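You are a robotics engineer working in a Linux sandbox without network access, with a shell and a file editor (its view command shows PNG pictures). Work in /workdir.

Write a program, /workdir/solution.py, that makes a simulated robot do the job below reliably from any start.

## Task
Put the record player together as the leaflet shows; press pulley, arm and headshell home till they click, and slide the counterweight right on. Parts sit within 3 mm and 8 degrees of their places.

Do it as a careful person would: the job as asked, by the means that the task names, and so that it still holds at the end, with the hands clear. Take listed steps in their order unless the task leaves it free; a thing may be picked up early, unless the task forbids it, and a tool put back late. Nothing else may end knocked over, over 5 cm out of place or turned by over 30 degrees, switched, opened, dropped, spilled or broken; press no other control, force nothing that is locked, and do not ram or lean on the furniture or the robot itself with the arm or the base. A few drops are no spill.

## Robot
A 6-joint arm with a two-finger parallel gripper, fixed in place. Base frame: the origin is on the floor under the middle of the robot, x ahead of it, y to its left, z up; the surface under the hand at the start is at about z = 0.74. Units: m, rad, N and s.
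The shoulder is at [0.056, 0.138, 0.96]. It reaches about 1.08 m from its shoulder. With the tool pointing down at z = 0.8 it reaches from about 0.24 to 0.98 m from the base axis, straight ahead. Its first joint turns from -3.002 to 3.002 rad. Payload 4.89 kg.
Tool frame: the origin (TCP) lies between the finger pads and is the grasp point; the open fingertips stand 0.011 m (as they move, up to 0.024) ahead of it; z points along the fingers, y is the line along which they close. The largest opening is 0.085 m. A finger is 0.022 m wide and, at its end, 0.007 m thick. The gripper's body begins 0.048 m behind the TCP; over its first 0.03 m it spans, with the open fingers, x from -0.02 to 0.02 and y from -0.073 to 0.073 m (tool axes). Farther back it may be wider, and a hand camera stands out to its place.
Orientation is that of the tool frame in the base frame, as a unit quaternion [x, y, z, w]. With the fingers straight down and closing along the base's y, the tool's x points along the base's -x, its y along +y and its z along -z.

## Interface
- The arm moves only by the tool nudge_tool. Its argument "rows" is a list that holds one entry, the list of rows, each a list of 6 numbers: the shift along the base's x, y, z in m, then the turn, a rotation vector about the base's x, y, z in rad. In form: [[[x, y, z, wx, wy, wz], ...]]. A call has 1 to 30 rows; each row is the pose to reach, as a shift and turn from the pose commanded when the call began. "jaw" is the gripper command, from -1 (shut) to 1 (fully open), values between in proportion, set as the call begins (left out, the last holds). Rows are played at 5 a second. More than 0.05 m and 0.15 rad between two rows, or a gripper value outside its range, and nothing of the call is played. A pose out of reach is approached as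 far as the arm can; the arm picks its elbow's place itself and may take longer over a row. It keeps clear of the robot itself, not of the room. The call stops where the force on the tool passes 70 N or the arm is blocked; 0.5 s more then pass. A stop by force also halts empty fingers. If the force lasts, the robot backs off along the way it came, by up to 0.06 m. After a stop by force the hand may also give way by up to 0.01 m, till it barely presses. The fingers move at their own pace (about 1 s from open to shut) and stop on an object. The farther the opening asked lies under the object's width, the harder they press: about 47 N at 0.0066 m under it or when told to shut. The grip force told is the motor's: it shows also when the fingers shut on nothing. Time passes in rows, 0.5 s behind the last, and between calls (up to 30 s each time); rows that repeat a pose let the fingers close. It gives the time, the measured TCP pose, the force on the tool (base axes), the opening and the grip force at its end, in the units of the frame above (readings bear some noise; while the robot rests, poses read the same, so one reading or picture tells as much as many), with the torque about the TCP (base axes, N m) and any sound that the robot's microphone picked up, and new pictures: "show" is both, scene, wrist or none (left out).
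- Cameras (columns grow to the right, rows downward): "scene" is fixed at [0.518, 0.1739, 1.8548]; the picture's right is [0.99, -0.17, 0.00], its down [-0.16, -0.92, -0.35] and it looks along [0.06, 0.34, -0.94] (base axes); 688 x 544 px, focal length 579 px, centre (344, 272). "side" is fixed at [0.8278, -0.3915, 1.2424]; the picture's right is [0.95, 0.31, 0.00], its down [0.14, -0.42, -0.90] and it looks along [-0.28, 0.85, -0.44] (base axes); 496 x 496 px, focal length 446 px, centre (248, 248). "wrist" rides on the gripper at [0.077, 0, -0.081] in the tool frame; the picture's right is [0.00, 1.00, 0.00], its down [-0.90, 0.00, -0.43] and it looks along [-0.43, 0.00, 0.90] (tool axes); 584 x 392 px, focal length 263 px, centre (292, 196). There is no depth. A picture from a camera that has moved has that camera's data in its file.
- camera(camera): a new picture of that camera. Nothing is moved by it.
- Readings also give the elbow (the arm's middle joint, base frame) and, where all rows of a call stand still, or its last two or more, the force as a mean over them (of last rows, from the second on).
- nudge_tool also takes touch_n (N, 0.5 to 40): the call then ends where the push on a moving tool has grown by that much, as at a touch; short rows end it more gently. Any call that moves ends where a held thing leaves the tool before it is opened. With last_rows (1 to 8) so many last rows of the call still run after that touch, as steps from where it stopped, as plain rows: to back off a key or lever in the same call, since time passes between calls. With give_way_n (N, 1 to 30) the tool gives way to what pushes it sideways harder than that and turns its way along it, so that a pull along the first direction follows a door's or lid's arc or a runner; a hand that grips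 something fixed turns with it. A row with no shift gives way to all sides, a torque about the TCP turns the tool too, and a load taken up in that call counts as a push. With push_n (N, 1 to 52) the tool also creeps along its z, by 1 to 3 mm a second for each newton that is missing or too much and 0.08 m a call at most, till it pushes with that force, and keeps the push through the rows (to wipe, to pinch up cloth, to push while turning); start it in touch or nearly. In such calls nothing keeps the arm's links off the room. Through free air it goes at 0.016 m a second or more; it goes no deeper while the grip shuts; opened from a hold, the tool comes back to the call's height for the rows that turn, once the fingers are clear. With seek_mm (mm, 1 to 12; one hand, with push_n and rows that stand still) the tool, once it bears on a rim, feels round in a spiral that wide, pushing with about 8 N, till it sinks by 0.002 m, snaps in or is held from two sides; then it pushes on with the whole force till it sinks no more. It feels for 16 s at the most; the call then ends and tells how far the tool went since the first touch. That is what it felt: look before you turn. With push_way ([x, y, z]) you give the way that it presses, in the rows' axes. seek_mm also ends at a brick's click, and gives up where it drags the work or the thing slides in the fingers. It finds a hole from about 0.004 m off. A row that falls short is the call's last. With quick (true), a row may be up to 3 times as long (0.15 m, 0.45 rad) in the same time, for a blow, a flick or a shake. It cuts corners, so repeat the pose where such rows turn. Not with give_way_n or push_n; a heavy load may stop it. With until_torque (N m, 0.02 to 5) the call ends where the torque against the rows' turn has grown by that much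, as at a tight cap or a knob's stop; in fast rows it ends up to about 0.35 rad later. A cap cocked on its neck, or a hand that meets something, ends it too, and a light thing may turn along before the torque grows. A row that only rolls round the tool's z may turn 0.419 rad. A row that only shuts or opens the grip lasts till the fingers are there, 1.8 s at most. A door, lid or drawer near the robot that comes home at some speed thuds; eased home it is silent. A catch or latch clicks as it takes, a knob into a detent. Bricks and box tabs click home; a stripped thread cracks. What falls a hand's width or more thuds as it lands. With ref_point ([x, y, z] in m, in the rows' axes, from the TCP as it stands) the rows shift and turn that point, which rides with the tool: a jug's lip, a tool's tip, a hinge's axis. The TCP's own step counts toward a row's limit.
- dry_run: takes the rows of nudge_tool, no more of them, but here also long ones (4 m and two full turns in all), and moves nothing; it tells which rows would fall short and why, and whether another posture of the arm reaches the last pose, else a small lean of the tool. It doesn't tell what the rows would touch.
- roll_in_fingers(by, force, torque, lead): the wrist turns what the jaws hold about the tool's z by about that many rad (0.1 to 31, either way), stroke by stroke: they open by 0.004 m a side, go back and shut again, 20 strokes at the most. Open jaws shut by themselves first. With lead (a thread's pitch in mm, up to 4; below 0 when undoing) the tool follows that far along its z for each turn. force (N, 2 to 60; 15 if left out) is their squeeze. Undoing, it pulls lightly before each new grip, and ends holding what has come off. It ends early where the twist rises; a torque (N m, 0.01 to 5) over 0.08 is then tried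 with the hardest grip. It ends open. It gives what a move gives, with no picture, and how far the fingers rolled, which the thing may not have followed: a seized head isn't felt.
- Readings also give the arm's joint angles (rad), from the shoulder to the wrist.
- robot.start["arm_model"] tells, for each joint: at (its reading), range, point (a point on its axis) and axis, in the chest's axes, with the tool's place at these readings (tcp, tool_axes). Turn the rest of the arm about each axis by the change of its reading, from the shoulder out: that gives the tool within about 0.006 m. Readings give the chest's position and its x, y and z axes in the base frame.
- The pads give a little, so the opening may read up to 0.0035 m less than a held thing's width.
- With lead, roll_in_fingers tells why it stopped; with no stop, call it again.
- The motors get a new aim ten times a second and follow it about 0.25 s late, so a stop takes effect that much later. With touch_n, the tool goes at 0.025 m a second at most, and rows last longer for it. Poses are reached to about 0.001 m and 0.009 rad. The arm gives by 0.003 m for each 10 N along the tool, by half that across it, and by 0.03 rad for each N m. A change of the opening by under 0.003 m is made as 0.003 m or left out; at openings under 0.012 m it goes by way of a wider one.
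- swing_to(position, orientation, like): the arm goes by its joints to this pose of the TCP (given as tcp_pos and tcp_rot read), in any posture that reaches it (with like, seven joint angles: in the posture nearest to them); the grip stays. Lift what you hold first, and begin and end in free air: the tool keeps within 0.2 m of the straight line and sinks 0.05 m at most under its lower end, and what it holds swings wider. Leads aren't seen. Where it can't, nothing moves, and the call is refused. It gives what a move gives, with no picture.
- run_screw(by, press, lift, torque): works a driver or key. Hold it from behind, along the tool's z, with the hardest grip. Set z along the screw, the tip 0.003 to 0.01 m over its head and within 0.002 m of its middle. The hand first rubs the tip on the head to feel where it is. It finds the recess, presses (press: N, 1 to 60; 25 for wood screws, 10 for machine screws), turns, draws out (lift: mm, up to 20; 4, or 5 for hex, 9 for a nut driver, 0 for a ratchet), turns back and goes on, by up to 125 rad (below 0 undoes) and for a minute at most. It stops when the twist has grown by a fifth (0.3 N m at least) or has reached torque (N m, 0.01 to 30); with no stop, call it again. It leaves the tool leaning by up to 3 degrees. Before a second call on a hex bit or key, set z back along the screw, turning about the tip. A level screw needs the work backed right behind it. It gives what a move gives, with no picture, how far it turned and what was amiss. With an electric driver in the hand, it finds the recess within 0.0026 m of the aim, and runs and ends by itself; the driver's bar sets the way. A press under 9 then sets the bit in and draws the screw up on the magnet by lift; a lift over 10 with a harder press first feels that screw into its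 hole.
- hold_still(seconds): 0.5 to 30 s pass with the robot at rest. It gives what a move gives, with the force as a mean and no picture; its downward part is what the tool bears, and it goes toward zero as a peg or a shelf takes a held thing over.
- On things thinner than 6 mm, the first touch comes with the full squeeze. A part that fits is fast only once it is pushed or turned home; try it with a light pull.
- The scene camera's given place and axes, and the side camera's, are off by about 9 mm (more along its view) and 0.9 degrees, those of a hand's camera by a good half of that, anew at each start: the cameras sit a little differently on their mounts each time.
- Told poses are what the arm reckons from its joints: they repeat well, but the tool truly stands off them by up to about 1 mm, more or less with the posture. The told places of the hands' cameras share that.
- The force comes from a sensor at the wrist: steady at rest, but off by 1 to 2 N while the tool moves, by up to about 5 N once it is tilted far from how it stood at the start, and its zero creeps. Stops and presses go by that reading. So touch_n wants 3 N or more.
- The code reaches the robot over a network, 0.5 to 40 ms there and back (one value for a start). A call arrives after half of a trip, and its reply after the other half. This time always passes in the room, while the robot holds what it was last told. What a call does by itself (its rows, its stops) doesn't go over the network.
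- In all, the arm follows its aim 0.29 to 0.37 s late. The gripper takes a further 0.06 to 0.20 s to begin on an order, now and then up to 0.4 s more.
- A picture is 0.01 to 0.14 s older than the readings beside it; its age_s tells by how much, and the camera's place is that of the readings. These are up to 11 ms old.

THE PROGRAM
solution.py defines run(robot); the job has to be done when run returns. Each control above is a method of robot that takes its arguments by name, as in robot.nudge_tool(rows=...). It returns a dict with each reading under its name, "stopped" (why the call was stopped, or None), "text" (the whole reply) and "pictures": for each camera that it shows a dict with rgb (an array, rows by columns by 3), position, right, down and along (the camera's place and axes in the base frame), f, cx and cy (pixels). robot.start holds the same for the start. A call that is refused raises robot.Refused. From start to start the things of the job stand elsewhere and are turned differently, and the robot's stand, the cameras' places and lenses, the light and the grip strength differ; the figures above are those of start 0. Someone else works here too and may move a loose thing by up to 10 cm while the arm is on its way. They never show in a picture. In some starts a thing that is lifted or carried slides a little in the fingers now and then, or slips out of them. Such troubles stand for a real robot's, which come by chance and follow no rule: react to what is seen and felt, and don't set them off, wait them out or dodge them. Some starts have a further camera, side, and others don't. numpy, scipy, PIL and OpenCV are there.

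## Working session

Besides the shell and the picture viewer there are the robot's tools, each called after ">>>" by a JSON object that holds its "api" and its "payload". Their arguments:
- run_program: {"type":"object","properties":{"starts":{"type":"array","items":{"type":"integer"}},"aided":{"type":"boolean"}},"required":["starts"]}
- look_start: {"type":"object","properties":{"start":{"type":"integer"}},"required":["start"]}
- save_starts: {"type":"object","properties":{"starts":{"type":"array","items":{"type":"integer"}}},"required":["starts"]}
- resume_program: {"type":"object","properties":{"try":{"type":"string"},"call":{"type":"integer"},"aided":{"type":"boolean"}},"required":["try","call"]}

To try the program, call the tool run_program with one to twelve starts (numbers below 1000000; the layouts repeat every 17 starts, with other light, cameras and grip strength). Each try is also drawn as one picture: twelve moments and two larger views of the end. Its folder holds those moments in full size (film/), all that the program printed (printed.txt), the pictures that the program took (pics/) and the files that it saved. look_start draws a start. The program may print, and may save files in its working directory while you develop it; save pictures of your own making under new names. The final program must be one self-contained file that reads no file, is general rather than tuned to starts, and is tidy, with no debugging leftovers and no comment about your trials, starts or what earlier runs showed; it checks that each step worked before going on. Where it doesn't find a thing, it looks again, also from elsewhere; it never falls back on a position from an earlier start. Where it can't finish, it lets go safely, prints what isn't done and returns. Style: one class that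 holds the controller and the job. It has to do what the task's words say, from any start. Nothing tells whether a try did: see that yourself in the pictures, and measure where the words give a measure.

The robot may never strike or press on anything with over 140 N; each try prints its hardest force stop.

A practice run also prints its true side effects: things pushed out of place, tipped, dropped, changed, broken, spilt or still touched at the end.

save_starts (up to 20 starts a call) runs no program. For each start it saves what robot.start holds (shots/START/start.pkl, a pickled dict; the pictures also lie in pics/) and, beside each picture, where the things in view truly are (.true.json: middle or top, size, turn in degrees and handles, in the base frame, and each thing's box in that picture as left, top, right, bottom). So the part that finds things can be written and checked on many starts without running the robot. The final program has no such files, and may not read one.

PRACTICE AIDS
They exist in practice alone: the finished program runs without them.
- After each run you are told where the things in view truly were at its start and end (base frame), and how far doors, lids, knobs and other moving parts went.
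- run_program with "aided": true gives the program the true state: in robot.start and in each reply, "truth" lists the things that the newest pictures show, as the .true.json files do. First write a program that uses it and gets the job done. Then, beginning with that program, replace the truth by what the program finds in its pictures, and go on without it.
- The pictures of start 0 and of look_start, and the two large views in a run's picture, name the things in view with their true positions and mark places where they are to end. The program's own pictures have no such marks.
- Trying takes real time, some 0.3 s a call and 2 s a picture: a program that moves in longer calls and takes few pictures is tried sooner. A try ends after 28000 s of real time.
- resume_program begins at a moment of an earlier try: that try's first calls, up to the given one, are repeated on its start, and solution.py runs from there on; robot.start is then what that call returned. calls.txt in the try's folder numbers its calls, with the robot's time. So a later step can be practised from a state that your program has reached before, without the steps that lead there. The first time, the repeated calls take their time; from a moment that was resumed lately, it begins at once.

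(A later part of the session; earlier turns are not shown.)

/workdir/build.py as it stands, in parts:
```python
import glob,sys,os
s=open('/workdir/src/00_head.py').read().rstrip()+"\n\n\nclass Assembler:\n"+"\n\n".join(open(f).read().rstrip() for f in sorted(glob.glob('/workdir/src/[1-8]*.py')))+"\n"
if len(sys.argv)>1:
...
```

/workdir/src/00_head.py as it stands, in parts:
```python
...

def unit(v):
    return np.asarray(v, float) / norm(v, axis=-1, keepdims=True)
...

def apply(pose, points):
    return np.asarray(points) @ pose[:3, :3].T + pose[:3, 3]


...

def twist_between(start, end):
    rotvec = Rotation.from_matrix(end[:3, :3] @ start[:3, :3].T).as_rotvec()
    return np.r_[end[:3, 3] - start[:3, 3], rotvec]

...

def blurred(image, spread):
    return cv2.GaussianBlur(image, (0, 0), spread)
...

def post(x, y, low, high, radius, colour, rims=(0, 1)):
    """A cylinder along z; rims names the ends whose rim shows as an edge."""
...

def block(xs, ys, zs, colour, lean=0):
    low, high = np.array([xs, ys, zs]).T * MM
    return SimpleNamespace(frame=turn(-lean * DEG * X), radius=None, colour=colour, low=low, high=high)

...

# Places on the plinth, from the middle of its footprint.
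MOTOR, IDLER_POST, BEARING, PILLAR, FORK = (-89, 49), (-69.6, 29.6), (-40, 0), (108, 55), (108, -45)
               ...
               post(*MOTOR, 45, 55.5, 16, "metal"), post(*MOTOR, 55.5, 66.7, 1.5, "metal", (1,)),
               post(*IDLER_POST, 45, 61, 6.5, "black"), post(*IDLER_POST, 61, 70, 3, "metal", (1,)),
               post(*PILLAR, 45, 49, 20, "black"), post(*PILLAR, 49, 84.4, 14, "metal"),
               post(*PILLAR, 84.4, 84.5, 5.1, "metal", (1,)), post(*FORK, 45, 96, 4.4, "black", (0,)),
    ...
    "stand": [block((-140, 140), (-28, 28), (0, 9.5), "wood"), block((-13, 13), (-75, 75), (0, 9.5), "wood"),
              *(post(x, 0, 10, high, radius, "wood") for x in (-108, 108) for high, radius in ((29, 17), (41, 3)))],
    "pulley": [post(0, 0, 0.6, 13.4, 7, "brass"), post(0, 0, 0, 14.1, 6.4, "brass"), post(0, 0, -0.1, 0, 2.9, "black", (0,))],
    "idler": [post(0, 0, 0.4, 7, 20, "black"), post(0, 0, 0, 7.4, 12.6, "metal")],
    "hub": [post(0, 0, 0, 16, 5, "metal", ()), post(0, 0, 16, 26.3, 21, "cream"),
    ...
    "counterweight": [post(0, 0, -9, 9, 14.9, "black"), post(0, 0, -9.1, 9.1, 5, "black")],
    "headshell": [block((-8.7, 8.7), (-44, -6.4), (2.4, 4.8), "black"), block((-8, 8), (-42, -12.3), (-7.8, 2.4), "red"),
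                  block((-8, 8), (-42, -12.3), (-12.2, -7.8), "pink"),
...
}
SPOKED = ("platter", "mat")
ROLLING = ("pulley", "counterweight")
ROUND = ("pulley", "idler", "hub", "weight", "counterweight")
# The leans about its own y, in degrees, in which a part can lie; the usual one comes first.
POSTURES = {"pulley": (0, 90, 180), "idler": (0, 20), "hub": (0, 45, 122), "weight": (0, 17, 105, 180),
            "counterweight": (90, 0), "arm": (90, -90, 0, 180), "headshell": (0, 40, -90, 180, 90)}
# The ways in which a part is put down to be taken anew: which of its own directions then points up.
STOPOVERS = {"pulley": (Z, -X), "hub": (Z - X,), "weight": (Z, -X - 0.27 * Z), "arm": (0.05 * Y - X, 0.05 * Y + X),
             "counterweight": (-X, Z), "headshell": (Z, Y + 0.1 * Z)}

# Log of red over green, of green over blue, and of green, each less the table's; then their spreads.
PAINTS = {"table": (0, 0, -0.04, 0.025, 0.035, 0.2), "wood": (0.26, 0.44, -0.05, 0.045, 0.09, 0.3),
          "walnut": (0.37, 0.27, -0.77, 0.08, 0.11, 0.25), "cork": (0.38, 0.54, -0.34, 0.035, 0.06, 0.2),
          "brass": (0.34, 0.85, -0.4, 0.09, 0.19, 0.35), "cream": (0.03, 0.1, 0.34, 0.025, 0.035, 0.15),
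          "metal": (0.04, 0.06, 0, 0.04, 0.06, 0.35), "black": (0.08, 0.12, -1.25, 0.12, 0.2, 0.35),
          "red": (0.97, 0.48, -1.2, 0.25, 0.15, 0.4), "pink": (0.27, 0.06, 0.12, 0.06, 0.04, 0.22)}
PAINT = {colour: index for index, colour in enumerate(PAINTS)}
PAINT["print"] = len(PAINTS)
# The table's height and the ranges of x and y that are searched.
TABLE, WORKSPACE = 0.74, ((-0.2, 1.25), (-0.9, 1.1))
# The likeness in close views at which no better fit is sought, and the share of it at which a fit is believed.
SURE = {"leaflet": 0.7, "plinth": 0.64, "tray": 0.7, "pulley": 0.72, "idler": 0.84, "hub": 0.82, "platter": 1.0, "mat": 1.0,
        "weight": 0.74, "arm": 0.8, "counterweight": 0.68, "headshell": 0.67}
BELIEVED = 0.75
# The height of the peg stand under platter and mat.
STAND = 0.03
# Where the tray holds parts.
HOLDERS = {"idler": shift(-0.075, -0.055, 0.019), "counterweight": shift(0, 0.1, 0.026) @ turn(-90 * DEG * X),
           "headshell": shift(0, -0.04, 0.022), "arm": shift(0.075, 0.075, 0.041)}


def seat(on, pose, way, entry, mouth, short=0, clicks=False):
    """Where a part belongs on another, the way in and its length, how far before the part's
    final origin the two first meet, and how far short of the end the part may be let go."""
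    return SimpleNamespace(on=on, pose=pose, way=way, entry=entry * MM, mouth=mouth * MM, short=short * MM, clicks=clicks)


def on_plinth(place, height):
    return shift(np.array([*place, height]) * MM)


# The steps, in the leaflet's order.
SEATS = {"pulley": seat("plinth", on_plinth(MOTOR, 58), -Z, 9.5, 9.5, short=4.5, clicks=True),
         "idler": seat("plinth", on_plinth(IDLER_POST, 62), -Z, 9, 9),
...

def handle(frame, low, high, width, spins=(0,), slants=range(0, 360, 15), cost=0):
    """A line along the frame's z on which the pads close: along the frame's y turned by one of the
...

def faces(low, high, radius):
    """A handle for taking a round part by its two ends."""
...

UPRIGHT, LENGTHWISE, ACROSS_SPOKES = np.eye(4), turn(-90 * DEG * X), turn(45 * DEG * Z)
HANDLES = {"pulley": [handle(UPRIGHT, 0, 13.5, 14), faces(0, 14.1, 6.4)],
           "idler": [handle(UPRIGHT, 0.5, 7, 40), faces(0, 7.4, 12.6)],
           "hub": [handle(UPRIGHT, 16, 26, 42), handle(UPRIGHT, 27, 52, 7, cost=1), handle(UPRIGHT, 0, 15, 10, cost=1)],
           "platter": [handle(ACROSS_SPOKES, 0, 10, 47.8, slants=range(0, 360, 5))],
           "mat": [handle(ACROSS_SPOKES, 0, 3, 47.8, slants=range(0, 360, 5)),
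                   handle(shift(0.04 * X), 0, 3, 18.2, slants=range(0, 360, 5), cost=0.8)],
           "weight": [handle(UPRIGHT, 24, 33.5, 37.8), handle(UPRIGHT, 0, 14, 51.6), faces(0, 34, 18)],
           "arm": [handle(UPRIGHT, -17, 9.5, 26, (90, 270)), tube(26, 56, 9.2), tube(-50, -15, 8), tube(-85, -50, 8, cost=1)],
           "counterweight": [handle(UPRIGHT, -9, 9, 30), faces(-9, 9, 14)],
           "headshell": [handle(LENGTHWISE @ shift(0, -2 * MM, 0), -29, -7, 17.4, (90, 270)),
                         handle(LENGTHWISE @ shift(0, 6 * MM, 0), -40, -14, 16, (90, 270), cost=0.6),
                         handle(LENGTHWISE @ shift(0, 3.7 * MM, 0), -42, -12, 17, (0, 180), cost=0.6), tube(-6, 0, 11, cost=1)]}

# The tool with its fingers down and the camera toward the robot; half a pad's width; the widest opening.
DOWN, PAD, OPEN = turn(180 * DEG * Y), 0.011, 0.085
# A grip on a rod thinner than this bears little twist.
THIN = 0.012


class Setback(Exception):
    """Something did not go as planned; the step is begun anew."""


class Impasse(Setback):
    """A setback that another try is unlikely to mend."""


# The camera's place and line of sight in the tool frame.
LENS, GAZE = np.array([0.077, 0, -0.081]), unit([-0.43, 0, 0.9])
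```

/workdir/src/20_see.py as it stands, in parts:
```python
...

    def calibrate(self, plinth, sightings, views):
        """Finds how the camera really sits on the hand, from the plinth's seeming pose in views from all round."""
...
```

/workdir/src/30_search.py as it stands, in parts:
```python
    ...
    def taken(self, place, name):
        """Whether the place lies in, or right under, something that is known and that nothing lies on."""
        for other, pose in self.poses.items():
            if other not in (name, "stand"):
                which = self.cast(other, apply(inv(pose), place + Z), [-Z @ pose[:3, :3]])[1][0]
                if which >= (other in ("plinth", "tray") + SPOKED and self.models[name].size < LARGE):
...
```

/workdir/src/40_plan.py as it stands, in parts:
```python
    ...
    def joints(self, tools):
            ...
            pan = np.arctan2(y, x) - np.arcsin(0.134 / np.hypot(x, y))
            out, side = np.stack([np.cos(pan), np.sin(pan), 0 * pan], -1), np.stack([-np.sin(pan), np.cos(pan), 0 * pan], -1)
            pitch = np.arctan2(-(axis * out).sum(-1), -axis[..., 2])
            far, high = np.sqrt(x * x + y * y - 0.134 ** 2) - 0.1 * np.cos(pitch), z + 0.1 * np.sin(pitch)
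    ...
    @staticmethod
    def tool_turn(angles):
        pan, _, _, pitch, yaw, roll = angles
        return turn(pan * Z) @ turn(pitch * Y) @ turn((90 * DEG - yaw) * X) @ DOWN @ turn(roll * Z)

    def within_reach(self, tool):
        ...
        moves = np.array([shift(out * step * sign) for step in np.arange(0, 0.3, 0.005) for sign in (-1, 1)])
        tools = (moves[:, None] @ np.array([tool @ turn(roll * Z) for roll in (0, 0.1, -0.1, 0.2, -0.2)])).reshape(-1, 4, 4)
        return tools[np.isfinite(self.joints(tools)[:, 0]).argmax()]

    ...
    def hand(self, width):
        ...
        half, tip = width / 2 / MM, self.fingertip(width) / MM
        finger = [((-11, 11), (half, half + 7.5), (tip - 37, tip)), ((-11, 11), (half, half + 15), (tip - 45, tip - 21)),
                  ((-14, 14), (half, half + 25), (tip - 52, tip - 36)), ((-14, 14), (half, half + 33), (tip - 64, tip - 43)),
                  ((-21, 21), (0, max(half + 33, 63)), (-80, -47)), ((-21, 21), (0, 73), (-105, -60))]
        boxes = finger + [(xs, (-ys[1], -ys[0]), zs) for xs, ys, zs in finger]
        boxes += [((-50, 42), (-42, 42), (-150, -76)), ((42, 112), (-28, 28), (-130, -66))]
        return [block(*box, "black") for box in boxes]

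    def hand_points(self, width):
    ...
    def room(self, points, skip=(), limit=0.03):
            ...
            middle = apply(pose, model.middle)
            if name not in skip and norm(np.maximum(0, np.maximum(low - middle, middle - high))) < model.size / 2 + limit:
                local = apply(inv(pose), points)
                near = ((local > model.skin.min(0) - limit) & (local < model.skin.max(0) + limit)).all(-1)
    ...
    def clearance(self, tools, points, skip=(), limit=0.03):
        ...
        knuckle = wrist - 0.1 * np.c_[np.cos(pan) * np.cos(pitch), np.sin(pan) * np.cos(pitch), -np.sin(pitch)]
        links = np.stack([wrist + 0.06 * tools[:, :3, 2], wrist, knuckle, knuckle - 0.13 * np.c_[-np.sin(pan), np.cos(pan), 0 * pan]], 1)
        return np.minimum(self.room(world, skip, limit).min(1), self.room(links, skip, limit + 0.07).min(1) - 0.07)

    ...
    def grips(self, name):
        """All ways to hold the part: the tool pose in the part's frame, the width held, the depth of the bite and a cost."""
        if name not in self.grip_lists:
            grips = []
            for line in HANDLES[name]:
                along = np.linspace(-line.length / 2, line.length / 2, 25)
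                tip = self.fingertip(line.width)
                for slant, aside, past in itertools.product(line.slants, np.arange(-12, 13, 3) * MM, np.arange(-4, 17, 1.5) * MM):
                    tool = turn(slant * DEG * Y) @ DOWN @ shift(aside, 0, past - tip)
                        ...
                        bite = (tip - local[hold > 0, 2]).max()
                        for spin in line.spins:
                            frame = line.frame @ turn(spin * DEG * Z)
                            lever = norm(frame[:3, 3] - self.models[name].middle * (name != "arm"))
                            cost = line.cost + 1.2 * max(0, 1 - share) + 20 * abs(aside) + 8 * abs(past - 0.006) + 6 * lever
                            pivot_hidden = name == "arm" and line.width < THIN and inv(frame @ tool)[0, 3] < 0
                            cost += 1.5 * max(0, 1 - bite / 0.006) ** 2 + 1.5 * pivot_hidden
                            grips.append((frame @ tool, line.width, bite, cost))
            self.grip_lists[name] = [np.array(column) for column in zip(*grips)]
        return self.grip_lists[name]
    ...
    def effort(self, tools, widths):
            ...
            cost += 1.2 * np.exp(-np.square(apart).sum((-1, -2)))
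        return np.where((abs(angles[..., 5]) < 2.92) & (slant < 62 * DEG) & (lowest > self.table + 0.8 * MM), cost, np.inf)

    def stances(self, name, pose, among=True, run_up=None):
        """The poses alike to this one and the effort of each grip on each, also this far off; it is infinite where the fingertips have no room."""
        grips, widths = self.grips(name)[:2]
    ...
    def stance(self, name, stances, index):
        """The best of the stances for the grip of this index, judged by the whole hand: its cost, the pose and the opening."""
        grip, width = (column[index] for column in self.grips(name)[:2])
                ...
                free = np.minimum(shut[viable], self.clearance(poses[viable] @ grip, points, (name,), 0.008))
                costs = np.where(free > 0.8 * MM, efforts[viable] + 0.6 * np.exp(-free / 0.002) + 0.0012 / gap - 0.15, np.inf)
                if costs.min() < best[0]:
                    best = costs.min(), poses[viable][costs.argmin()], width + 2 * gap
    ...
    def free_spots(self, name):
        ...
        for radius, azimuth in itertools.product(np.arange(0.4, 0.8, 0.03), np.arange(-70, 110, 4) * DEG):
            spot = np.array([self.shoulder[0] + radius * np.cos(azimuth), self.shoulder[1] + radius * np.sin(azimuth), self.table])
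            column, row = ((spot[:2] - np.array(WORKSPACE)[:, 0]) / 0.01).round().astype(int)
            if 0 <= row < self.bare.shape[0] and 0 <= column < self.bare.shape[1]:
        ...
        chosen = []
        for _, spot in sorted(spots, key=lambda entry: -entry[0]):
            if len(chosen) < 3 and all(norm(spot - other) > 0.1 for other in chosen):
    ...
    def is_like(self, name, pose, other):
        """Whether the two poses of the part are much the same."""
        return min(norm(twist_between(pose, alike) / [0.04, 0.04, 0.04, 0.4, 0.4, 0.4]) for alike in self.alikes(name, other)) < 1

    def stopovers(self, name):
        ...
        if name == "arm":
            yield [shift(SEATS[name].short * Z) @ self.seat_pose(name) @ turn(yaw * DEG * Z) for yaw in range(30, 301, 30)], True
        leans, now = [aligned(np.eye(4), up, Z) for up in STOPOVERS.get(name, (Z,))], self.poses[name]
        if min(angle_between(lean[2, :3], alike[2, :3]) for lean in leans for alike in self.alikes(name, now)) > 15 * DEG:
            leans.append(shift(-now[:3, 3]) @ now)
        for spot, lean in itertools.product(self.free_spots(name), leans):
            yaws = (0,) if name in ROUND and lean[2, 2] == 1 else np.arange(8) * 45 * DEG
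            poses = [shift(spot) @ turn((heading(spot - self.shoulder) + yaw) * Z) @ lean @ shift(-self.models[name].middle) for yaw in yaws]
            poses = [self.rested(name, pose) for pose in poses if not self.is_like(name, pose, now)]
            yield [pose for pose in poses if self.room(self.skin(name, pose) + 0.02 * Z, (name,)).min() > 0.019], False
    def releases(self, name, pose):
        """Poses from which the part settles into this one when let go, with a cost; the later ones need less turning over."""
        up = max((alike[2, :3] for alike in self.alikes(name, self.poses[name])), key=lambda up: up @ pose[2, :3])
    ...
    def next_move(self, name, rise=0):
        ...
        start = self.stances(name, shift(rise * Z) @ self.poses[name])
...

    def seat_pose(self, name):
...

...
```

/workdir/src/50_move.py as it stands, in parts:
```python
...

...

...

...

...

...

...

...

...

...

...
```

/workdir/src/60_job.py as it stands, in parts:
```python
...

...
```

```bash
cd /workdir; cat > /tmp/tidy2.py <<'P'
import sys,re,glob
sys.path.insert(0,'dev')
from ed import *
def S(f,*pairs):
    for a,b in zip(pairs[::2],pairs[1::2]): sub(f,a,b)
S('00_head','''def blurred(''','''def bearing(angle):
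    """The level direction with this heading."""
    return np.stack([np.cos(angle), np.sin(angle), 0 * angle], -1)


def blurred(''')
S('40_plan',
'''            out, side = np.stack([np.cos(pan), np.sin(pan), 0 * pan], -1), np.stack([-np.sin(pan), np.cos(pan), 0 * pan], -1)
''','''            out, side = bearing(pan), bearing(pan + np.pi / 2)
''',
'''    def tool_turn(angles):
''','''    def tool_turn(angles):
        """How the tool is turned at these joint angles."""
''',
'''        tools = (moves[:, None] @ np.array([tool @ turn(roll * Z) for roll in (0, 0.1, -0.1, 0.2, -0.2)])).reshape(-1, 4, 4)
''','''        rolled = np.array([tool @ turn(roll * Z) for roll in (0, 0.1, -0.1, 0.2, -0.2)])
        tools = (moves[:, None] @ rolled).reshape(-1, 4, 4)
''',
'''        finger = [((-11, 11), (half, half + 7.5), (tip - 37, tip)), ((-11, 11), (half, half + 15), (tip - 45, tip - 21)),
                  ((-14, 14), (half, half + 25), (tip - 52, tip - 36)), ((-14, 14), (half, half + 33), (tip - 64, tip - 43)),
                  ((-21, 21), (0, max(half + 33, 63)), (-80, -47)), ((-21, 21), (0, 73), (-105, -60))]
''','''        finger = [((-11, 11), (half, half + 7.5), (tip - 37, tip)),
                  ((-11, 11), (half, half + 15), (tip - 45, tip - 21)),
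                  ((-14, 14), (half, half + 25), (tip - 52, tip - 36)),
                  ((-14, 14), (half, half + 33), (tip - 64, tip - 43)),
                  ((-21, 21), (0, max(half + 33, 63)), (-80, -47)),
                  ((-21, 21), (0, 73), (-105, -60))]
''',
'''            if name not in skip and norm(np.maximum(0, np.maximum(low - middle, middle - high))) < model.size / 2 + limit:
''','''            if name not in skip and norm(middle - np.minimum(np.maximum(middle, low), high)) < model.size / 2 + limit:
''',
'''        links = np.stack([wrist + 0.06 * tools[:, :3, 2], wrist, knuckle, knuckle - 0.13 * np.c_[-np.sin(pan), np.cos(pan), 0 * pan]], 1)
''','''        forearm = knuckle - 0.13 * bearing(pan + np.pi / 2)
        links = np.stack([wrist + 0.06 * tools[:, :3, 2], wrist, knuckle, forearm], 1)
''',
'''"""All ways to hold the part: the tool pose in the part's frame, the width held, the depth of the bite and a cost."""''',
'''"""All ways to hold the part: the tool pose in its frame, the width held, the depth of the bite and a cost."""''',
'''            grips = []
''','''            grips, asides, pasts = [], np.arange(-12, 13, 3) * MM, np.arange(-4, 17, 1.5) * MM
''',
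'''itertools.product(line.slants, np.arange(-12, 13, 3) * MM, np.arange(-4, 17, 1.5) * MM):''','''itertools.product(line.slants, asides, pasts):''',
'''                        for spin in line.spins:
''','''                        cost = line.cost + 1.2 * max(0, 1 - share) + 1.5 * max(0, 1 - bite / 0.006) ** 2
                        cost += 20 * abs(aside) + 8 * abs(past - 0.006)
                        for spin in line.spins:
''',
'''                            cost = line.cost + 1.2 * max(0, 1 - share) + 20 * abs(aside) + 8 * abs(past - 0.006) + 6 * lever
''','',
'''                            cost += 1.5 * max(0, 1 - bite / 0.006) ** 2 + 1.5 * pivot_hidden
                            grips.append((frame @ tool, line.width, bite, cost))
''','''                            grips.append((frame @ tool, line.width, bite, cost + 6 * lever + 1.5 * pivot_hidden))
''',
'''        return np.where((abs(angles[..., 5]) < 2.92) & (slant < 62 * DEG) & (lowest > self.table + 0.8 * MM), cost, np.inf)
''','''        fine = (abs(angles[..., 5]) < 2.92) & (slant < 62 * DEG) & (lowest > self.table + 0.8 * MM)
        return np.where(fine, cost, np.inf)
''',
'''"""The poses alike to this one and the effort of each grip on each, also this far off; it is infinite where the fingertips have no room."""''',
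'''"""The poses alike to this one and the effort of each grip on each, there and at the start of the run-up.

        The effort is infinite where the fingertips have no room.
        """''',
'''"""The best of the stances for the grip of this index, judged by the whole hand: its cost, the pose and the opening."""''',
'''"""The best stance for the grip of this index, judged by the whole hand: its cost, pose and opening."""''',
'''                costs = np.where(free > 0.8 * MM, efforts[viable] + 0.6 * np.exp(-free / 0.002) + 0.0012 / gap - 0.15, np.inf)
''','''                costs = efforts[viable] + 0.6 * np.exp(-free / 0.002) + 0.0012 / gap - 0.15
                costs[free <= 0.8 * MM] = np.inf
''',
'''            spot = np.array([self.shoulder[0] + radius * np.cos(azimuth), self.shoulder[1] + radius * np.sin(azimuth), self.table])
''','''            spot = np.array([*self.shoulder[:2], self.table]) + radius * bearing(azimuth)
''',
'''for _, spot in sorted(spots, key=lambda entry: -entry[0]):''','''for spot in leading(spots):''',
'''        return min(norm(twist_between(pose, alike) / [0.04, 0.04, 0.04, 0.4, 0.4, 0.4]) for alike in self.alikes(name, other)) < 1
''','''        scale = np.repeat([0.04, 0.4], 3)
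        return min(norm(twist_between(pose, alike) / scale) for alike in self.alikes(name, other)) < 1
''',
'''            yield [shift(SEATS[name].short * Z) @ self.seat_pose(name) @ turn(yaw * DEG * Z) for yaw in range(30, 301, 30)], True
''','''            in_pillar = shift(SEATS[name].short * Z) @ self.seat_pose(name)
            yield [in_pillar @ turn(yaw * DEG * Z) for yaw in range(30, 301, 30)], True
''',
'''        if min(angle_between(lean[2, :3], alike[2, :3]) for lean in leans for alike in self.alikes(name, now)) > 15 * DEG:
''','''        centred, ups = shift(-self.models[name].middle), self.alikes(name, now)[:, 2, :3]
        if min(angle_between(lean[2, :3], up) for lean in leans for up in ups) > 15 * DEG:
''',
'''            poses = [shift(spot) @ turn((heading(spot - self.shoulder) + yaw) * Z) @ lean @ shift(-self.models[name].middle) for yaw in yaws]
''','''            poses = [shift(spot) @ turn((heading(spot - self.shoulder) + yaw) * Z) @ lean @ centred for yaw in yaws]
''',
'''"""Poses from which the part settles into this one when let go, with a cost; the later ones need less turning over."""''',
'''"""Poses from which the part settles into this one when let go, with a cost; later ones need less turning."""''',
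'''"""How to carry the part, planned as if it lay this much higher, to its seat or to a stopover; and whether to its seat."""''',
'''"""How to carry the part to its seat or to a stopover, and whether to its seat.

        The grip is planned as if the part lay higher by rise.
        """''',
'''    def seat_pose(self, name):
''','''    def seat_pose(self, name):
        """The pose in which the part is to end."""
''',
'''    def way_in(self, name):
''','''    def way_in(self, name):
        """The direction in which the part goes into its seat."""
''',
'''key=lambda entry: entry[0])''','''key=lambda move: move[0])''',
)
S('50_move',
'''    def note(self, reply):
''','''    def note(self, reply):
        """Keeps the readings of a reply, and whether the part being pushed in has clicked."""
''',
'''    def carried_points(self):
''','''    def carried_points(self):
        """Points on the hand and on what it holds, in the tool frame."""
''',
'''apply(inv(self.grip), self.models[self.held].skin)''','''self.skin(self.held, inv(self.grip))''',
'''        count = int(max(norm(np.diff(offsets, axis=0)) / 0.035, abs(np.diff(angles[:, [0, 3, 4, 5]], axis=0)).max() / 0.1)) + 2
''','''        count = int(max(norm(offsets[1] - offsets[0]) / 0.035, abs(angles[1] - angles[0])[[0, 3, 4, 5]].max() / 0.1)) + 2
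''',
'''            level.append(shift(self.shoulder * [1, 1, 0] + mix @ radii * np.array([np.cos(mix @ azimuths), np.sin(mix @ azimuths), 0]))
                         @ self.tool_turn(mix @ angles))
''','''            place = self.shoulder * [1, 1, 0] + mix @ radii * bearing(mix @ azimuths)
            level.append(shift(place) @ self.tool_turn(mix @ angles))
''',
'''    def push(self, way, force, rows=8, **options):
''','''    def push(self, way, force, rows=8, **options):
        """Pushes this way with a steady force."""
''',
'''    def picture(self):
''','''    def picture(self):
        """A view from the wrist camera."""
''',
'''    def look_from(self, tools):
''','''    def look_from(self, tools):
        """A view from each of these tool poses."""
''',
'''                tools.append(self.within_reach(frame @ shift(radius + lower, 0, height - 1.5 * lower) @ turn(slant * Y) @ DOWN))
''','''                tool = frame @ shift(radius + lower, 0, height - 1.5 * lower) @ turn(slant * Y) @ DOWN
                tools.append(self.within_reach(tool))
''',
'''        tools = [self.viewpoint(place, distance, aside=aside * distance) for aside in np.array([(0.15, 0.42), (0.15, -0.42), (-0.1, 0)])]
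''','''        asides = distance * np.array([(0.15, 0.42), (0.15, -0.42), (-0.1, 0)])
        tools = [self.viewpoint(place, distance, aside=aside) for aside in asides]
''',
'''"""Fits the part at its homes and at these scored places in distant views; returns poses and likenesses, the likeliest first."""''',
'''"""Poses and likenesses of the part at its homes and these scored places in distant views, the best first."""''',
'''found.append((likeness + 0.5 * score, pose, likeness))''','''found.append((likeness + 0.5 * score, (pose, likeness)))''',
'''return [entry[1:] for entry in sorted(found, key=lambda entry: -entry[0])]''','''return leading(found)''',
'''"""Notes the most likely pose of the part in distant views, if its likeness is at least this; returns whether it is."""''',
'''"""Notes the part's likeliest pose in distant views, if its likeness is at least this; returns whether it is."""''',
'''            views = self.look_from([self.viewpoint(place, 0.3, aside=0.08 * np.array(aside)) for aside in ((1, 1), (1, -1), (-1, -1), (-1, 1))])
''','''            asides = 0.08 * np.array([(1, 1), (1, -1), (-1, -1), (-1, 1)])
            views = self.look_from([self.viewpoint(place, 0.3, aside=aside) for aside in asides])
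''',
'''        for other, pose in self.poses.items():
            if other not in (name, "plinth", "leaflet", "stand", *self.done) and self.distance(other, pose, points).min() < 0.04:
''','''        fixed = (name, "plinth", "leaflet", "stand", *self.done)
        for other, pose in self.poses.items():
            if other not in fixed and self.distance(other, pose, points).min() < 0.04:
''',
'''        rough = max((self.sighting(rough @ turn(yaw * Z), view) for yaw in (0, np.pi) for view in views[:2]), key=lambda entry: entry[1])[0]
        plinth = self.calibrate(rough, [self.sighting(rough, view)[0] for view in views], views)
''','''        rough = leading(self.sighting(rough @ turn(yaw * Z), view) for yaw in (0, np.pi) for view in views[:2])[0]
        plinth = self.calibrate(rough, [self.sighting(rough, view)[1] for view in views], views)
''')
fn('50_move','sighting','''
    def sighting(self, rough, view):
        """How well the plinth fits one view of a camera that is not yet set right, and where it seems to be."""
        shifts = np.mgrid[-40:41:1.6, -40:41:1.6, 0:1].reshape(3, -1).T * MM
        guesses = [shift(rise * Z) @ rough @ turn(yaw * Z)
                   for rise, yaw in itertools.product(np.arange(-20, 21, 4) * MM, np.arange(-2, 3) * 1.2 * DEG)]
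        fits = [self.refine("plinth", guess, [view], [0.01, 0.01, 0.01, 0.015, 0.015, 0.03], (5, 4, 3, 2, 1.5))
                for guess in leading((self.slid("plinth", guess, [view], shifts) for guess in guesses), 4)]
        return max(((self.agreement("plinth", pose, [view]), pose) for pose in fits), key=lambda pair: pair[0])
''')
S('60_job',
'''        growth, points = self.fingertip(plan.width) - self.fingertip(plan.opening), self.hand_points(plan.width + 4 * MM)
''','''        growth = self.fingertip(plan.width) - self.fingertip(plan.opening)
        points = self.hand_points(plan.width + 4 * MM)
''',
'''        views = [SimpleNamespace(**{**vars(view), "told": inv(view.tool) @ view.told, "free": self.uncovered(view, fronts, 3)})
                 for view in views]
''','''        views = [SimpleNamespace(**vars(view)) for view in views]
        for view in views:
            view.free, view.told = self.uncovered(view, fronts, 3), inv(view.tool) @ view.told
''',
'''        first = pose = self.refine(name, inv(self.grip), views, [0.0006, 0.0004, 0.0003, roll, 0.01, 0.004], (3, 2, 1.5, 1.5), pads)
''','''        doubt = [0.0006, 0.0004, 0.0003, roll, 0.01, 0.004]
        first = pose = self.refine(name, inv(self.grip), views, doubt, (3, 2, 1.5, 1.5), pads)
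''',
'''for _, guess in sorted(ranked, key=lambda entry: -entry[0])[:3]:''','''for guess in leading(ranked, 3):''',
'''"""Measures anew what the part sits on, with the part in the way at these poses; returns whether that is still there."""''',
'''"""Measures anew what the part sits on, with the part in the way at these poses; returns whether it is there."""''',
'''        doubt = [0.0003, 0.0003, 0.00015, 0.0002, 0.0002, 0.004] if base == "plinth" else [0.0006, 0.0006, 0.0006, 0.005, 0.001, 0.01]
''','''        doubt = np.array([0.3, 0.3, 0.15, 0.2, 0.2, 4] if base == "plinth" else [0.6, 0.6, 0.6, 5, 1, 10]) * MM
''',
'''    def silhouette(self, name, pose, view):
''','''    def silhouette(self, name, pose, view):
        """The pixels that the part covers, with a small margin."""
''',
'''        met = self.cast(name, eye, self.rays(view, pixels).reshape(-1, 3) @ pose[:3, :3])[1].reshape(pixels.shape[:2]) >= 0
        return cv2.resize(cv2.dilate(np.uint8(met), np.ones((3, 3))), (width, height), interpolation=cv2.INTER_NEAREST) > 0
''','''        which = self.cast(name, eye, self.rays(view, pixels).reshape(-1, 3) @ pose[:3, :3])[1]
        met = cv2.dilate(np.uint8(which >= 0).reshape(pixels.shape[:2]), np.ones((3, 3)))
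        return cv2.resize(met, (width, height), interpolation=cv2.INTER_NEAREST) > 0
''',
'''            if not self.effort(nearly, self.width) < np.inf or self.clearance(nearly, self.hand_points(plan.width), (name,)) < -MM:
''','''            room = self.clearance(nearly, self.hand_points(plan.width), (name,))
            if room < -MM or not self.effort(nearly, self.width) < np.inf:
''',
'''        tools = np.array([shift(spot) @ turn(yaw * DEG * Z) @ turn(-slant * DEG * Y) @ DOWN @ shift(0, 0, -self.fingertip(0))
''','''        tips, points = DOWN @ shift(0, 0, -self.fingertip(0)), self.hand_points(0)
        tools = np.array([shift(spot) @ turn(yaw * DEG * Z) @ turn(-slant * DEG * Y) @ tips
''',
'''@ tools, self.hand_points(0), (name,)) for share''','''@ tools, points, (name,)) for share''',
'''                options.append((gain + 0.05 * self.chance.random() - 0.3 * (norm(top + slide - self.shoulder) - 0.6) ** 2, slide))
''','''                gain -= 0.3 * (norm(top + slide - self.shoulder) - 0.6) ** 2
                options.append((gain + 0.05 * self.chance.random(), slide))
''',
'''for _, slide in sorted(options, key=lambda entry: -entry[0]):''','''for slide in leading(options):''',
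'''                self.nudge([np.r_[share * slide, 0, 0, 0] for share in np.linspace(0, 1, 12)], push_n=4, push_way=(-Z).tolist())
''','''                rows = [np.r_[share * slide, 0, 0, 0] for share in np.linspace(0, 1, 12)]
                self.nudge(rows, push_n=4, push_way=(-Z).tolist())
''',
'''        grips = [turn(spoke * DEG * Z) @ shift(0.041, 0, -0.007) @ turn(flip * DEG * Z) @ turn(slant * DEG * Y) @ DOWN
                 @ shift(0, 0, -self.fingertip(width)) for spoke, flip, slant in itertools.product(range(0, 360, 90), (0, 180), (0, -10, 10))]
''','''        tips, points = DOWN @ shift(0, 0, -self.fingertip(width)), self.hand_points(width + 0.01)
        grips = [turn(spoke * DEG * Z) @ shift(0.041, 0, -0.007) @ turn(flip * DEG * Z) @ turn(slant * DEG * Y) @ tips
                 for spoke, flip, slant in itertools.product(range(0, 360, 90), (0, 180), (0, -10, 10))]
''',
'''        arc = min(arcs, key=lambda arc: self.effort(arc, width).max() + 9 * (self.clearance(arc, self.hand_points(width + 0.01), SPOKED).min() < MM))
''','''        costs = [self.effort(arc, width).max() + 9 * (self.clearance(arc, points, SPOKED).min() < MM) for arc in arcs]
        arc = arcs[np.argmin(costs)]
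''',
'''    def is_home(self, name):
''','''    def is_home(self, name):
        """Whether the part is right in its seat; one that clicks must have been heard to, or been pressed twice."""
''',
'''        return -2.5 * MM < along < 1.8 * MM and across < 2.2 * MM and angle < 5 * DEG and (self.presses[name] > 1 or not SEATS[name].clicks)
''','''        fast = self.presses[name] > 1 or not SEATS[name].clicks
        return fast and -2.5 * MM < along < 1.8 * MM and across < 2.2 * MM and angle < 5 * DEG
''',
'''        return -4 * MM < along < SEATS[name].entry + 2 * MM and across < 6 * MM and (angle < 20 * DEG or SEATS[name].on == "plinth")
''','''        in_line = angle < 20 * DEG or SEATS[name].on == "plinth"
        return in_line and -4 * MM < along < SEATS[name].entry + 2 * MM and across < 6 * MM
''',
'''        if self.jostled and self.distance("platter", self.poses["platter"], self.skin("mat", self.poses["mat"])).min() > 0.01:
            # A mat that was pushed about may have turned the platter, which is in full view only with the mat laid aside.
''','''        if self.jostled and self.is_mat_aside():
            # A mat that was pushed about may have turned the platter, which only now is in full view.
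''',
'''    def is_ready_to_press(''','''    def is_mat_aside(self):
        """Whether the mat lies clear of the platter."""
        return self.distance("platter", self.poses["platter"], self.skin("mat", self.poses["mat"])).min() > 0.01

    def is_ready_to_press(''',
'''    def next_part(self):
''','''    def next_part(self):
        """The first part in the leaflet's order that is not home."""
''',
'''"""Looks again for whatever may have been moved; a finished part that has left its seat is to be done again."""''',
'''"""Looks again for whatever may have been moved; a part that has left its seat is to be done again."""''',
)
P
python3 /tmp/tidy2.py;  for f in src/[1-8]*.py; do grep -n '' $f | awk -v f=$f '{l=$0; sub(/^[^:]*:/,"",l); if(length(l)>120) print substr(f,5,2)":"$0}'; done; grep -n "apply(turn(.*Z), .*X)" src/*.py
```

```text
50:62:        count = int(max(norm(offsets[1] - offsets[0]) / 0.035, abs(angles[1] - angles[0])[[0, 3, 4, 5]].max() / 0.1)) + 2
src/30_search.py:254:        axes = [apply(turn(yaw * DEG * Z), X) for yaw in range(0, 360, 45)] + ([Z, -Z] if name not in SPOKED else [])
src/60_job.py:186:                last, aim = aim, shift(apply(turn((ahead + angle) * Z), radius * X)) @ end
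src/60_job.py:224:            slide = apply(turn(yaw * DEG * Z), length * X)
```

```bash
cd /workdir; cat > /tmp/tidy3.py <<'P'
import sys,re,glob
sys.path.insert(0,'dev')
from ed import *
def S(f,*pairs):
    for a,b in zip(pairs[::2],pairs[1::2]): sub(f,a,b)
S('50_move','''        count = int(max(norm(offsets[1] - offsets[0]) / 0.035, abs(angles[1] - angles[0])[[0, 3, 4, 5]].max() / 0.1)) + 2
''','''        swing = abs(angles[1] - angles[0])[[0, 3, 4, 5]].max()
        count = int(max(norm(offsets[1] - offsets[0]) / 0.035, swing / 0.1)) + 2
''')
S('30_search','[apply(turn(yaw * DEG * Z), X) for','[bearing(yaw * DEG) for')
S('60_job','shift(apply(turn((ahead + angle) * Z), radius * X)) @ end','shift(radius * bearing(ahead + angle)) @ end',
'apply(turn(yaw * DEG * Z), length * X)','length * bearing(yaw * DEG)')
s=open('src/00_head.py').read()
top=s[:s.index('# Places on the plinth')]
top=top.replace('''def unit(v):''','''class Setback(Exception):
    """Something did not go as planned; the step is begun anew."""


class Impasse(Setback):
    """A setback that another try is unlikely to mend."""


# ---------------------------------------------------------------------- geometry and other helpers

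def unit(v):''')
top=top.replace('''def apply(pose, points):
''','''def apply(pose, points):
    """Points of the pose's own frame, in the outer one."""
''').replace('''def twist_between(start, end):
''','''def twist_between(start, end):
    """The shift and the turn that take one pose to the other."""
''').replace('''def block(xs, ys, zs, colour, lean=0):
''','''def block(xs, ys, zs, colour, lean=0):
    """A box, which may lean back about the x axis by so many degrees."""
''').replace('''def post(x, y''','''# ---------------------------------------------------------------------- the things

def post(x, y''')
solids=s[s.index('# Places on the plinth'):s.index('SPOKED = (')]
solids=solids.replace('''              *(post(x, 0, 10, high, radius, "wood") for x in (-108, 108) for high, radius in ((29, 17), (41, 3)))],
    "pulley": [post(0, 0, 0.6, 13.4, 7, "brass"), post(0, 0, 0, 14.1, 6.4, "brass"), post(0, 0, -0.1, 0, 2.9, "black", (0,))],''','''              *(post(x, 0, 10, high, radius, "wood") for x in (-108, 108) for high, radius in ((29, 17), (41, 3)))],
    "pulley": [post(0, 0, 0.6, 13.4, 7, "brass"), post(0, 0, 0, 14.1, 6.4, "brass"),
               post(0, 0, -0.1, 0, 2.9, "black", (0,))],''').replace('''"black"), block((-8, 8), (-42, -12.3), (-7.8, 2.4), "red"),''','''"black"),
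                  block((-8, 8), (-42, -12.3), (-7.8, 2.4), "red"),''')
rest='''SPOKED = ("platter", "mat")
ROLLING = ("pulley", "counterweight")
ROUND = ("pulley", "idler", "hub", "weight", "counterweight")
# Things of more than this size are large enough for parts to lie on.
LARGE = 0.22
# The table's height, the ranges of x and y that are searched, and the height of the stand under platter and mat.
TABLE, WORKSPACE, STAND = 0.74, ((-0.2, 1.25), (-0.9, 1.1)), 0.03
# Where the tray holds parts.
HOLDERS = {"idler": shift(-0.075, -0.055, 0.019), "counterweight": shift(0, 0.1, 0.026) @ turn(-90 * DEG * X),
           "headshell": shift(0, -0.04, 0.022), "arm": shift(0.075, 0.075, 0.041)}
# The leans about its own y, in degrees, in which a part can lie; the usual one comes first.
POSTURES = {"pulley": (0, 90, 180), "idler": (0, 20), "hub": (0, 45, 122), "weight": (0, 17, 105, 180),
            "counterweight": (90, 0), "arm": (90, -90, 0, 180), "headshell": (0, 40, -90, 180, 90)}

# Log of red over green, of green over blue, and of green, each less the table's; then their spreads.
PAINTS = {"table": (0, 0, -0.04, 0.025, 0.035, 0.2), "wood": (0.26, 0.44, -0.05, 0.045, 0.09, 0.3),
          "walnut": (0.37, 0.27, -0.77, 0.08, 0.11, 0.25), "cork": (0.38, 0.54, -0.34, 0.035, 0.06, 0.2),
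          "brass": (0.34, 0.85, -0.4, 0.09, 0.19, 0.35), "cream": (0.03, 0.1, 0.34, 0.025, 0.035, 0.15),
          "metal": (0.04, 0.06, 0, 0.04, 0.06, 0.35), "black": (0.08, 0.12, -1.25, 0.12, 0.2, 0.35),
          "red": (0.97, 0.48, -1.2, 0.25, 0.15, 0.4), "pink": (0.27, 0.06, 0.12, 0.06, 0.04, 0.22)}
PAINT = {colour: index for index, colour in enumerate([*PAINTS, "print"])}
# The likeness in close views at which no better fit is sought, and the share of it at which a fit is believed.
SURE = {"leaflet": 0.7, "plinth": 0.64, "tray": 0.7, "pulley": 0.72, "idler": 0.84, "hub": 0.82, "platter": 1.0,
        "mat": 1.0, "weight": 0.74, "arm": 0.8, "counterweight": 0.68, "headshell": 0.67}
BELIEVED = 0.75


# ---------------------------------------------------------------------- the steps

def seat(on, pose, way, entry, mouth, short=0, clicks=False):
    """Where a part belongs on another, the way in and its length, how far before the part's
    final origin the two first meet, and how far short of the end the part may be let go."""
    return SimpleNamespace(on=on, pose=pose, way=way, entry=entry * MM, mouth=mouth * MM, short=short * MM,
                           clicks=clicks)


def on_plinth(place, height):
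    return shift(np.array([*place, height]) * MM)


# In the leaflet's order.
'''+s[s.index('SEATS = {'):s.index('def handle(')]+'''# ---------------------------------------------------------------------- the hand and the grips

# The tool with its fingers down and the camera toward the robot; half a pad's width; the widest opening.
DOWN, PAD, OPEN = turn(180 * DEG * Y), 0.011, 0.085
# The camera's place and line of sight in the tool frame.
LENS, GAZE = np.array([0.077, 0, -0.081]), unit([-0.43, 0, 0.9])
# A grip on a rod thinner than this bears little twist.
THIN = 0.012
UPRIGHT, LENGTHWISE, ACROSS_SPOKES = np.eye(4), turn(-90 * DEG * X), turn(45 * DEG * Z)


def handle(frame, low, high, width, spins=(0,), slants=range(0, 360, 15), cost=0):
    """A line along the frame's z on which the pads close: along the frame's y turned by one of the
    spins, with the fingers turned about that by one of the slants (both in degrees)."""
    return SimpleNamespace(frame=frame @ shift(0, 0, (low + high) / 2 * MM), length=(high - low) * MM,
                           width=width * MM, spins=spins, slants=slants, cost=cost)


'''+s[s.index('def faces('):s.index('UPRIGHT, LENGTHWISE, ACROSS')]+'''HANDLES = {
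    "pulley": [handle(UPRIGHT, 0, 13.5, 14), faces(0, 14.1, 6.4)],
    "idler": [handle(UPRIGHT, 0.5, 7, 40), faces(0, 7.4, 12.6)],
    "hub": [handle(UPRIGHT, 16, 26, 42), handle(UPRIGHT, 27, 52, 7, cost=1), handle(UPRIGHT, 0, 15, 10, cost=1)],
    "platter": [handle(ACROSS_SPOKES, 0, 10, 47.8, slants=range(0, 360, 5))],
    "mat": [handle(ACROSS_SPOKES, 0, 3, 47.8, slants=range(0, 360, 5)),
            handle(shift(0.04 * X), 0, 3, 18.2, slants=range(0, 360, 5), cost=0.8)],
    "weight": [handle(UPRIGHT, 24, 33.5, 37.8), handle(UPRIGHT, 0, 14, 51.6), faces(0, 34, 18)],
    "arm": [handle(UPRIGHT, -17, 9.5, 26, (90, 270)), tube(26, 56, 9.2), tube(-50, -15, 8), tube(-85, -50, 8, cost=1)],
    "counterweight": [handle(UPRIGHT, -9, 9, 30), faces(-9, 9, 14)],
    "headshell": [handle(LENGTHWISE @ shift(0, -2 * MM, 0), -29, -7, 17.4, (90, 270)),
                  handle(LENGTHWISE @ shift(0, 6 * MM, 0), -40, -14, 16, (90, 270), cost=0.6),
                  handle(LENGTHWISE @ shift(0, 3.7 * MM, 0), -42, -12, 17, (0, 180), cost=0.6),
                  tube(-6, 0, 11, cost=1)],
}
# The ways in which a part is put down to be taken anew: which of its own directions then points up.
STOPOVERS = {"pulley": (Z, -X), "hub": (Z - X,), "weight": (Z, -X - 0.27 * Z), "arm": (0.05 * Y - X, 0.05 * Y + X),
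             "counterweight": (-X, Z), "headshell": (Z, Y + 0.1 * Z)}
'''
open('src/00_head.py','w').write(top+solids+rest)
P
python3 /tmp/tidy3.py; python3 build.py; awk 'length>120' solution.py; sed -n 1,130p solution.py; cat dev/t12.py; sed -n 1,40p dev/lib.py
```

```text
"""Puts the record player together with one arm, guided by the wrist camera and by touch.

Every part is described by a few cylinders and boxes. These models are matched to the
pictures to find the parts, to see how they sit in the fingers and to check each step, and
they are the obstacles when grips and moves are chosen. Poses are 4 x 4 matrices in metres;
the tables of dimensions are in millimetres.
"""
import itertools
import re
from types import SimpleNamespace

import cv2
import numpy as np
from numpy.linalg import inv, norm
from scipy.spatial.transform import Rotation

MM = 0.001
DEG = np.pi / 180
X, Y, Z = np.eye(3)


class Setback(Exception):
    """Something did not go as planned; the step is begun anew."""


class Impasse(Setback):
    """A setback that another try is unlikely to mend."""


# ---------------------------------------------------------------------- geometry and other helpers

def unit(v):
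    return np.asarray(v, float) / norm(v, axis=-1, keepdims=True)


def shift(x, y=None, z=None):
    """A pure shift, from a vector or from three numbers."""
    pose = np.eye(4)
    pose[:3, 3] = x if y is None else (x, y, z)
    return pose


def turn(rotvec):
    """A pure turn, from a rotation vector."""
    pose = np.eye(4)
    pose[:3, :3] = cv2.Rodrigues(np.asarray(rotvec, float))[0]
    return pose


def apply(pose, points):
    """Points of the pose's own frame, in the outer one."""
    return np.asarray(points) @ pose[:3, :3].T + pose[:3, 3]


def twisted(pose, twist):
    """The pose after a shift and a turn about its own origin, both in the outer axes."""
    result = turn(twist[3:]) @ pose
    result[:3, 3] = pose[:3, 3] + twist[:3]
    return result


def twist_between(start, end):
    """The shift and the turn that take one pose to the other."""
    rotvec = Rotation.from_matrix(end[:3, :3] @ start[:3, :3].T).as_rotvec()
    return np.r_[end[:3, 3] - start[:3, 3], rotvec]


def angle_between(a, b):
    return np.arccos(np.clip(unit(a) @ unit(b), -1, 1))


def aligned(pose, own, way):
    """The pose turned about its origin, as little as can be, so that its axis own lies along way."""
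    now = pose[:3, :3] @ own
    axis = np.cross(now, way)
    if norm(axis) < 1e-9:
        axis = np.cross(now, [0.6, 0.48, 0.64])
    return twisted(pose, np.r_[0, 0, 0, unit(axis) * angle_between(now, way)])


def heading(vector):
    return np.arctan2(vector[1], vector[0])


def bearing(angle):
    """The level direction with this heading."""
    return np.stack([np.cos(angle), np.sin(angle), 0 * angle], -1)


def blurred(image, spread):
    return cv2.GaussianBlur(image, (0, 0), spread)


def sampled(image, pixels):
    return cv2.remap(image, np.float32(pixels), None, cv2.INTER_LINEAR)


def leading(scored, count=None):
    """The things of these pairs of a score and a thing, the highest scored first."""
    return [thing for _, thing in sorted(scored, key=lambda pair: -pair[0])[:count]]


# ---------------------------------------------------------------------- the things

def post(x, y, low, high, radius, colour, rims=(0, 1)):
    """A cylinder along z; rims names the ends whose rim shows as an edge."""
    return SimpleNamespace(frame=shift(x * MM, y * MM, 0), radius=radius * MM, colour=colour, rims=rims,
                           low=np.array([-radius, -radius, low]) * MM, high=np.array([radius, radius, high]) * MM)


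def rod(low, high, radius, colour, rims=(0, 1)):
    """A cylinder on the y axis."""
    solid = post(0, 0, low, high, radius, colour, rims)
    solid.frame = turn(-90 * DEG * X)
    return solid


def block(xs, ys, zs, colour, lean=0):
    """A box, which may lean back about the x axis by so many degrees."""
    low, high = np.array([xs, ys, zs]).T * MM
    return SimpleNamespace(frame=turn(-lean * DEG * X), radius=None, colour=colour, low=low, high=high)


def corners(box):
    return np.array(list(itertools.product(*zip(box.low, box.high))))


# Places on the plinth, from the middle of its footprint.
MOTOR, IDLER_POST, BEARING, PILLAR, FORK = (-89, 49), (-69.6, 29.6), (-40, 0), (108, 55), (108, -45)
# Platter and mat: radius of the hub, outer radius of the windows, half the width of a spoke.
from t9 import *
import t9
def plan(n,*a):
    t0=time.time(); p,i=v.next_move(n,*a)
    if not p: print(n,'none','%.0fs'%(time.time()-t0)); return
    print(n,'up',v.poses[n][2,:3].round(2),'->',p.leave[2,:3].round(2),'grip',(inv(p.grip)[:3,3]*1e3).round(),'b%.0f'%(p.bite*1e3),'cost %.1f slants %d %d w%.0f o%.0f r%.0f seat %d %.0fs'%(p.cost,*[np.arccos(np.clip(-(x@p.grip)[2,2],-1,1))/DEG for x in(p.take,p.leave)],p.width*1e3,p.opening*1e3,p.release*1e3,i,time.time()-t0)); return p
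def load(f):
    f=glob.glob('/workdir/runs/'+f+'*')[0]
    st=sorted(g for g in glob.glob(os.path.dirname(f)+'/state_*') if g.split('state_')[1][:3]<=f.split('/d_')[1][:3])[-1]; vars(v).update(pickle.load(open(st,'rb'))); v.shunned=[]; v.jostled=False; v.chance=np.random.default_rng(0)
    D=ld(f); n,P=D['items'][0]; v.poses[n]=P; [v.interpret(w) for w in D['views']]; return n,P,D['views']
if __name__=='__main__':
    n,P,W=load('020_start88/d_469_insp'); v.poses[n]=v.match(n,v.tumbled(n,apply(P,v.models[n].middle),W),W,.006)[0]; plan(n)
    for f in ('020_start91/d_368_insp','020_start93/d_536_insp','020_start93/d_546_insp','020_start93/d_589_insp','020_start93/d_615_insp'):
        n,P,W=load(f)
        sunk=-v.room(apply(P,v.models[n].skin),(n,)).min(); print(sunk); plan(n,min(max(sunk,0),.004)+.0015)
import sys,glob,pickle,time; sys.path.insert(0,'/workdir/dev')
import os
_src=open('/workdir/src/00_head.py').read()+"\n\nclass V:\n"+"\n".join(open(f).read() for f in sorted(glob.glob('/workdir/src/[1-8]*.py')))
open('/tmp/_src.py','w').write(_src)
exec(compile(_src,'/tmp/_src.py','exec'))
np.set_printoptions(precision=2,suppress=True,linewidth=170)
from mont import mont
FM=np.zeros((392,584),np.uint8)
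cv2.fillPoly(FM,[np.array([(0,290),(110,280),(160,220),(210,220),(212,280),(180,355),(405,355),(365,280),(365,220),(420,220),(470,280),(584,290),(584,392),(0,392)])],1)
FM[:4]=1;FM[:,:4]=1;FM[:,-4:]=1
TN={'plinth':'walnut plinth','tray':'parts board','pulley':'motor pulley','idler':'idler wheel','hub':'spindle hub','platter':'spoked platter','mat':'cork mat','weight':'spindle weight','arm':'pickup arm','counterweight':'counterweight','headshell':'headshell','leaflet':'record player leaflet','stand':'peg stand'}
v=V.__new__(V); v.models={n:v.build_model(n) for n in SOLIDS}; v.mount=np.eye(4)
def mk(f):
    q=pickle.load(open(f,'rb')); T=shift(q['position']); T[:3,:3]=Rotation.from_matrix(np.array([q['right'],q['down'],q['along']]).T).as_matrix()
    return SimpleNamespace(told=T,slack=np.zeros(3),focal=q['f'],centre=np.array([q['cx']-.5,q['cy']-.5]),image=cv2.GaussianBlur(q['rgb'].astype(np.float32),(0,0),.6),free=FM==0,q=q,name=f.split('/')[-1][6:-4])
def tpose(n,T):
    t=T.get(TN[n])
    if t is None: return
    c=np.array(t['centre']); Rr=turn(t['yaw']*DEG*Z)
    if n=='counterweight': return shift(c)@Rr@turn(-90*DEG*X)
    if n=='headshell': return shift(c)@Rr@shift(-.0065,.0172,.003)
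    if t['tilt'] or n=='arm': return
    return shift(c[0],c[1],t['foot_top_z'][0])@Rr
def gam(im,g=.7): return ((np.clip(im[...,::-1],0,255)/255.)**g*255).astype(np.uint8)
def crop(w,c,r,size=260,items=(),vv=None):
    vv=vv or v
    u=vv.project(w,np.array(c)); d=np.linalg.norm(vv.camera_pose(w)[:3,3]-c); h=r*w.focal/d; k=size/2/h
    im=cv2.warpAffine(gam(w.image),np.array([[k,0,size/2-k*u[0]],[0,k,size/2-k*u[1]]]),(size,size),flags=cv2.INTER_CUBIC)
    for n,P in items:
        for a in (vv.outline(n,P,w)[1]-u)*k+size/2:
            if abs(a).max()<5000: cv2.circle(im,(int(a[0]*8),int(a[1]*8)),4,(0,255,0),-1,cv2.LINE_AA,3)
    return im
def loadrun(d):
    d='/workdir/runs/'+d.split('/')[-1]
    W=[mk(f) for f in sorted(glob.glob(d+'/v_*.pkl'))]
    if os.path.exists(d+'/mount.pk'): v.mount=pickle.load(open(d+'/mount.pk','rb'))
    return W,W[-1].q['truth']
import json
NOM=np.eye(4); NOM[:3,:3]=Rotation.from_matrix(np.array([[0,1,0],[-.9,0,-.43],[-.43,0,.9]]).T).as_matrix(); NOM[:3,3]=[.077,0,-.081]
def frompic(f,width=OPEN,margin=5):
```

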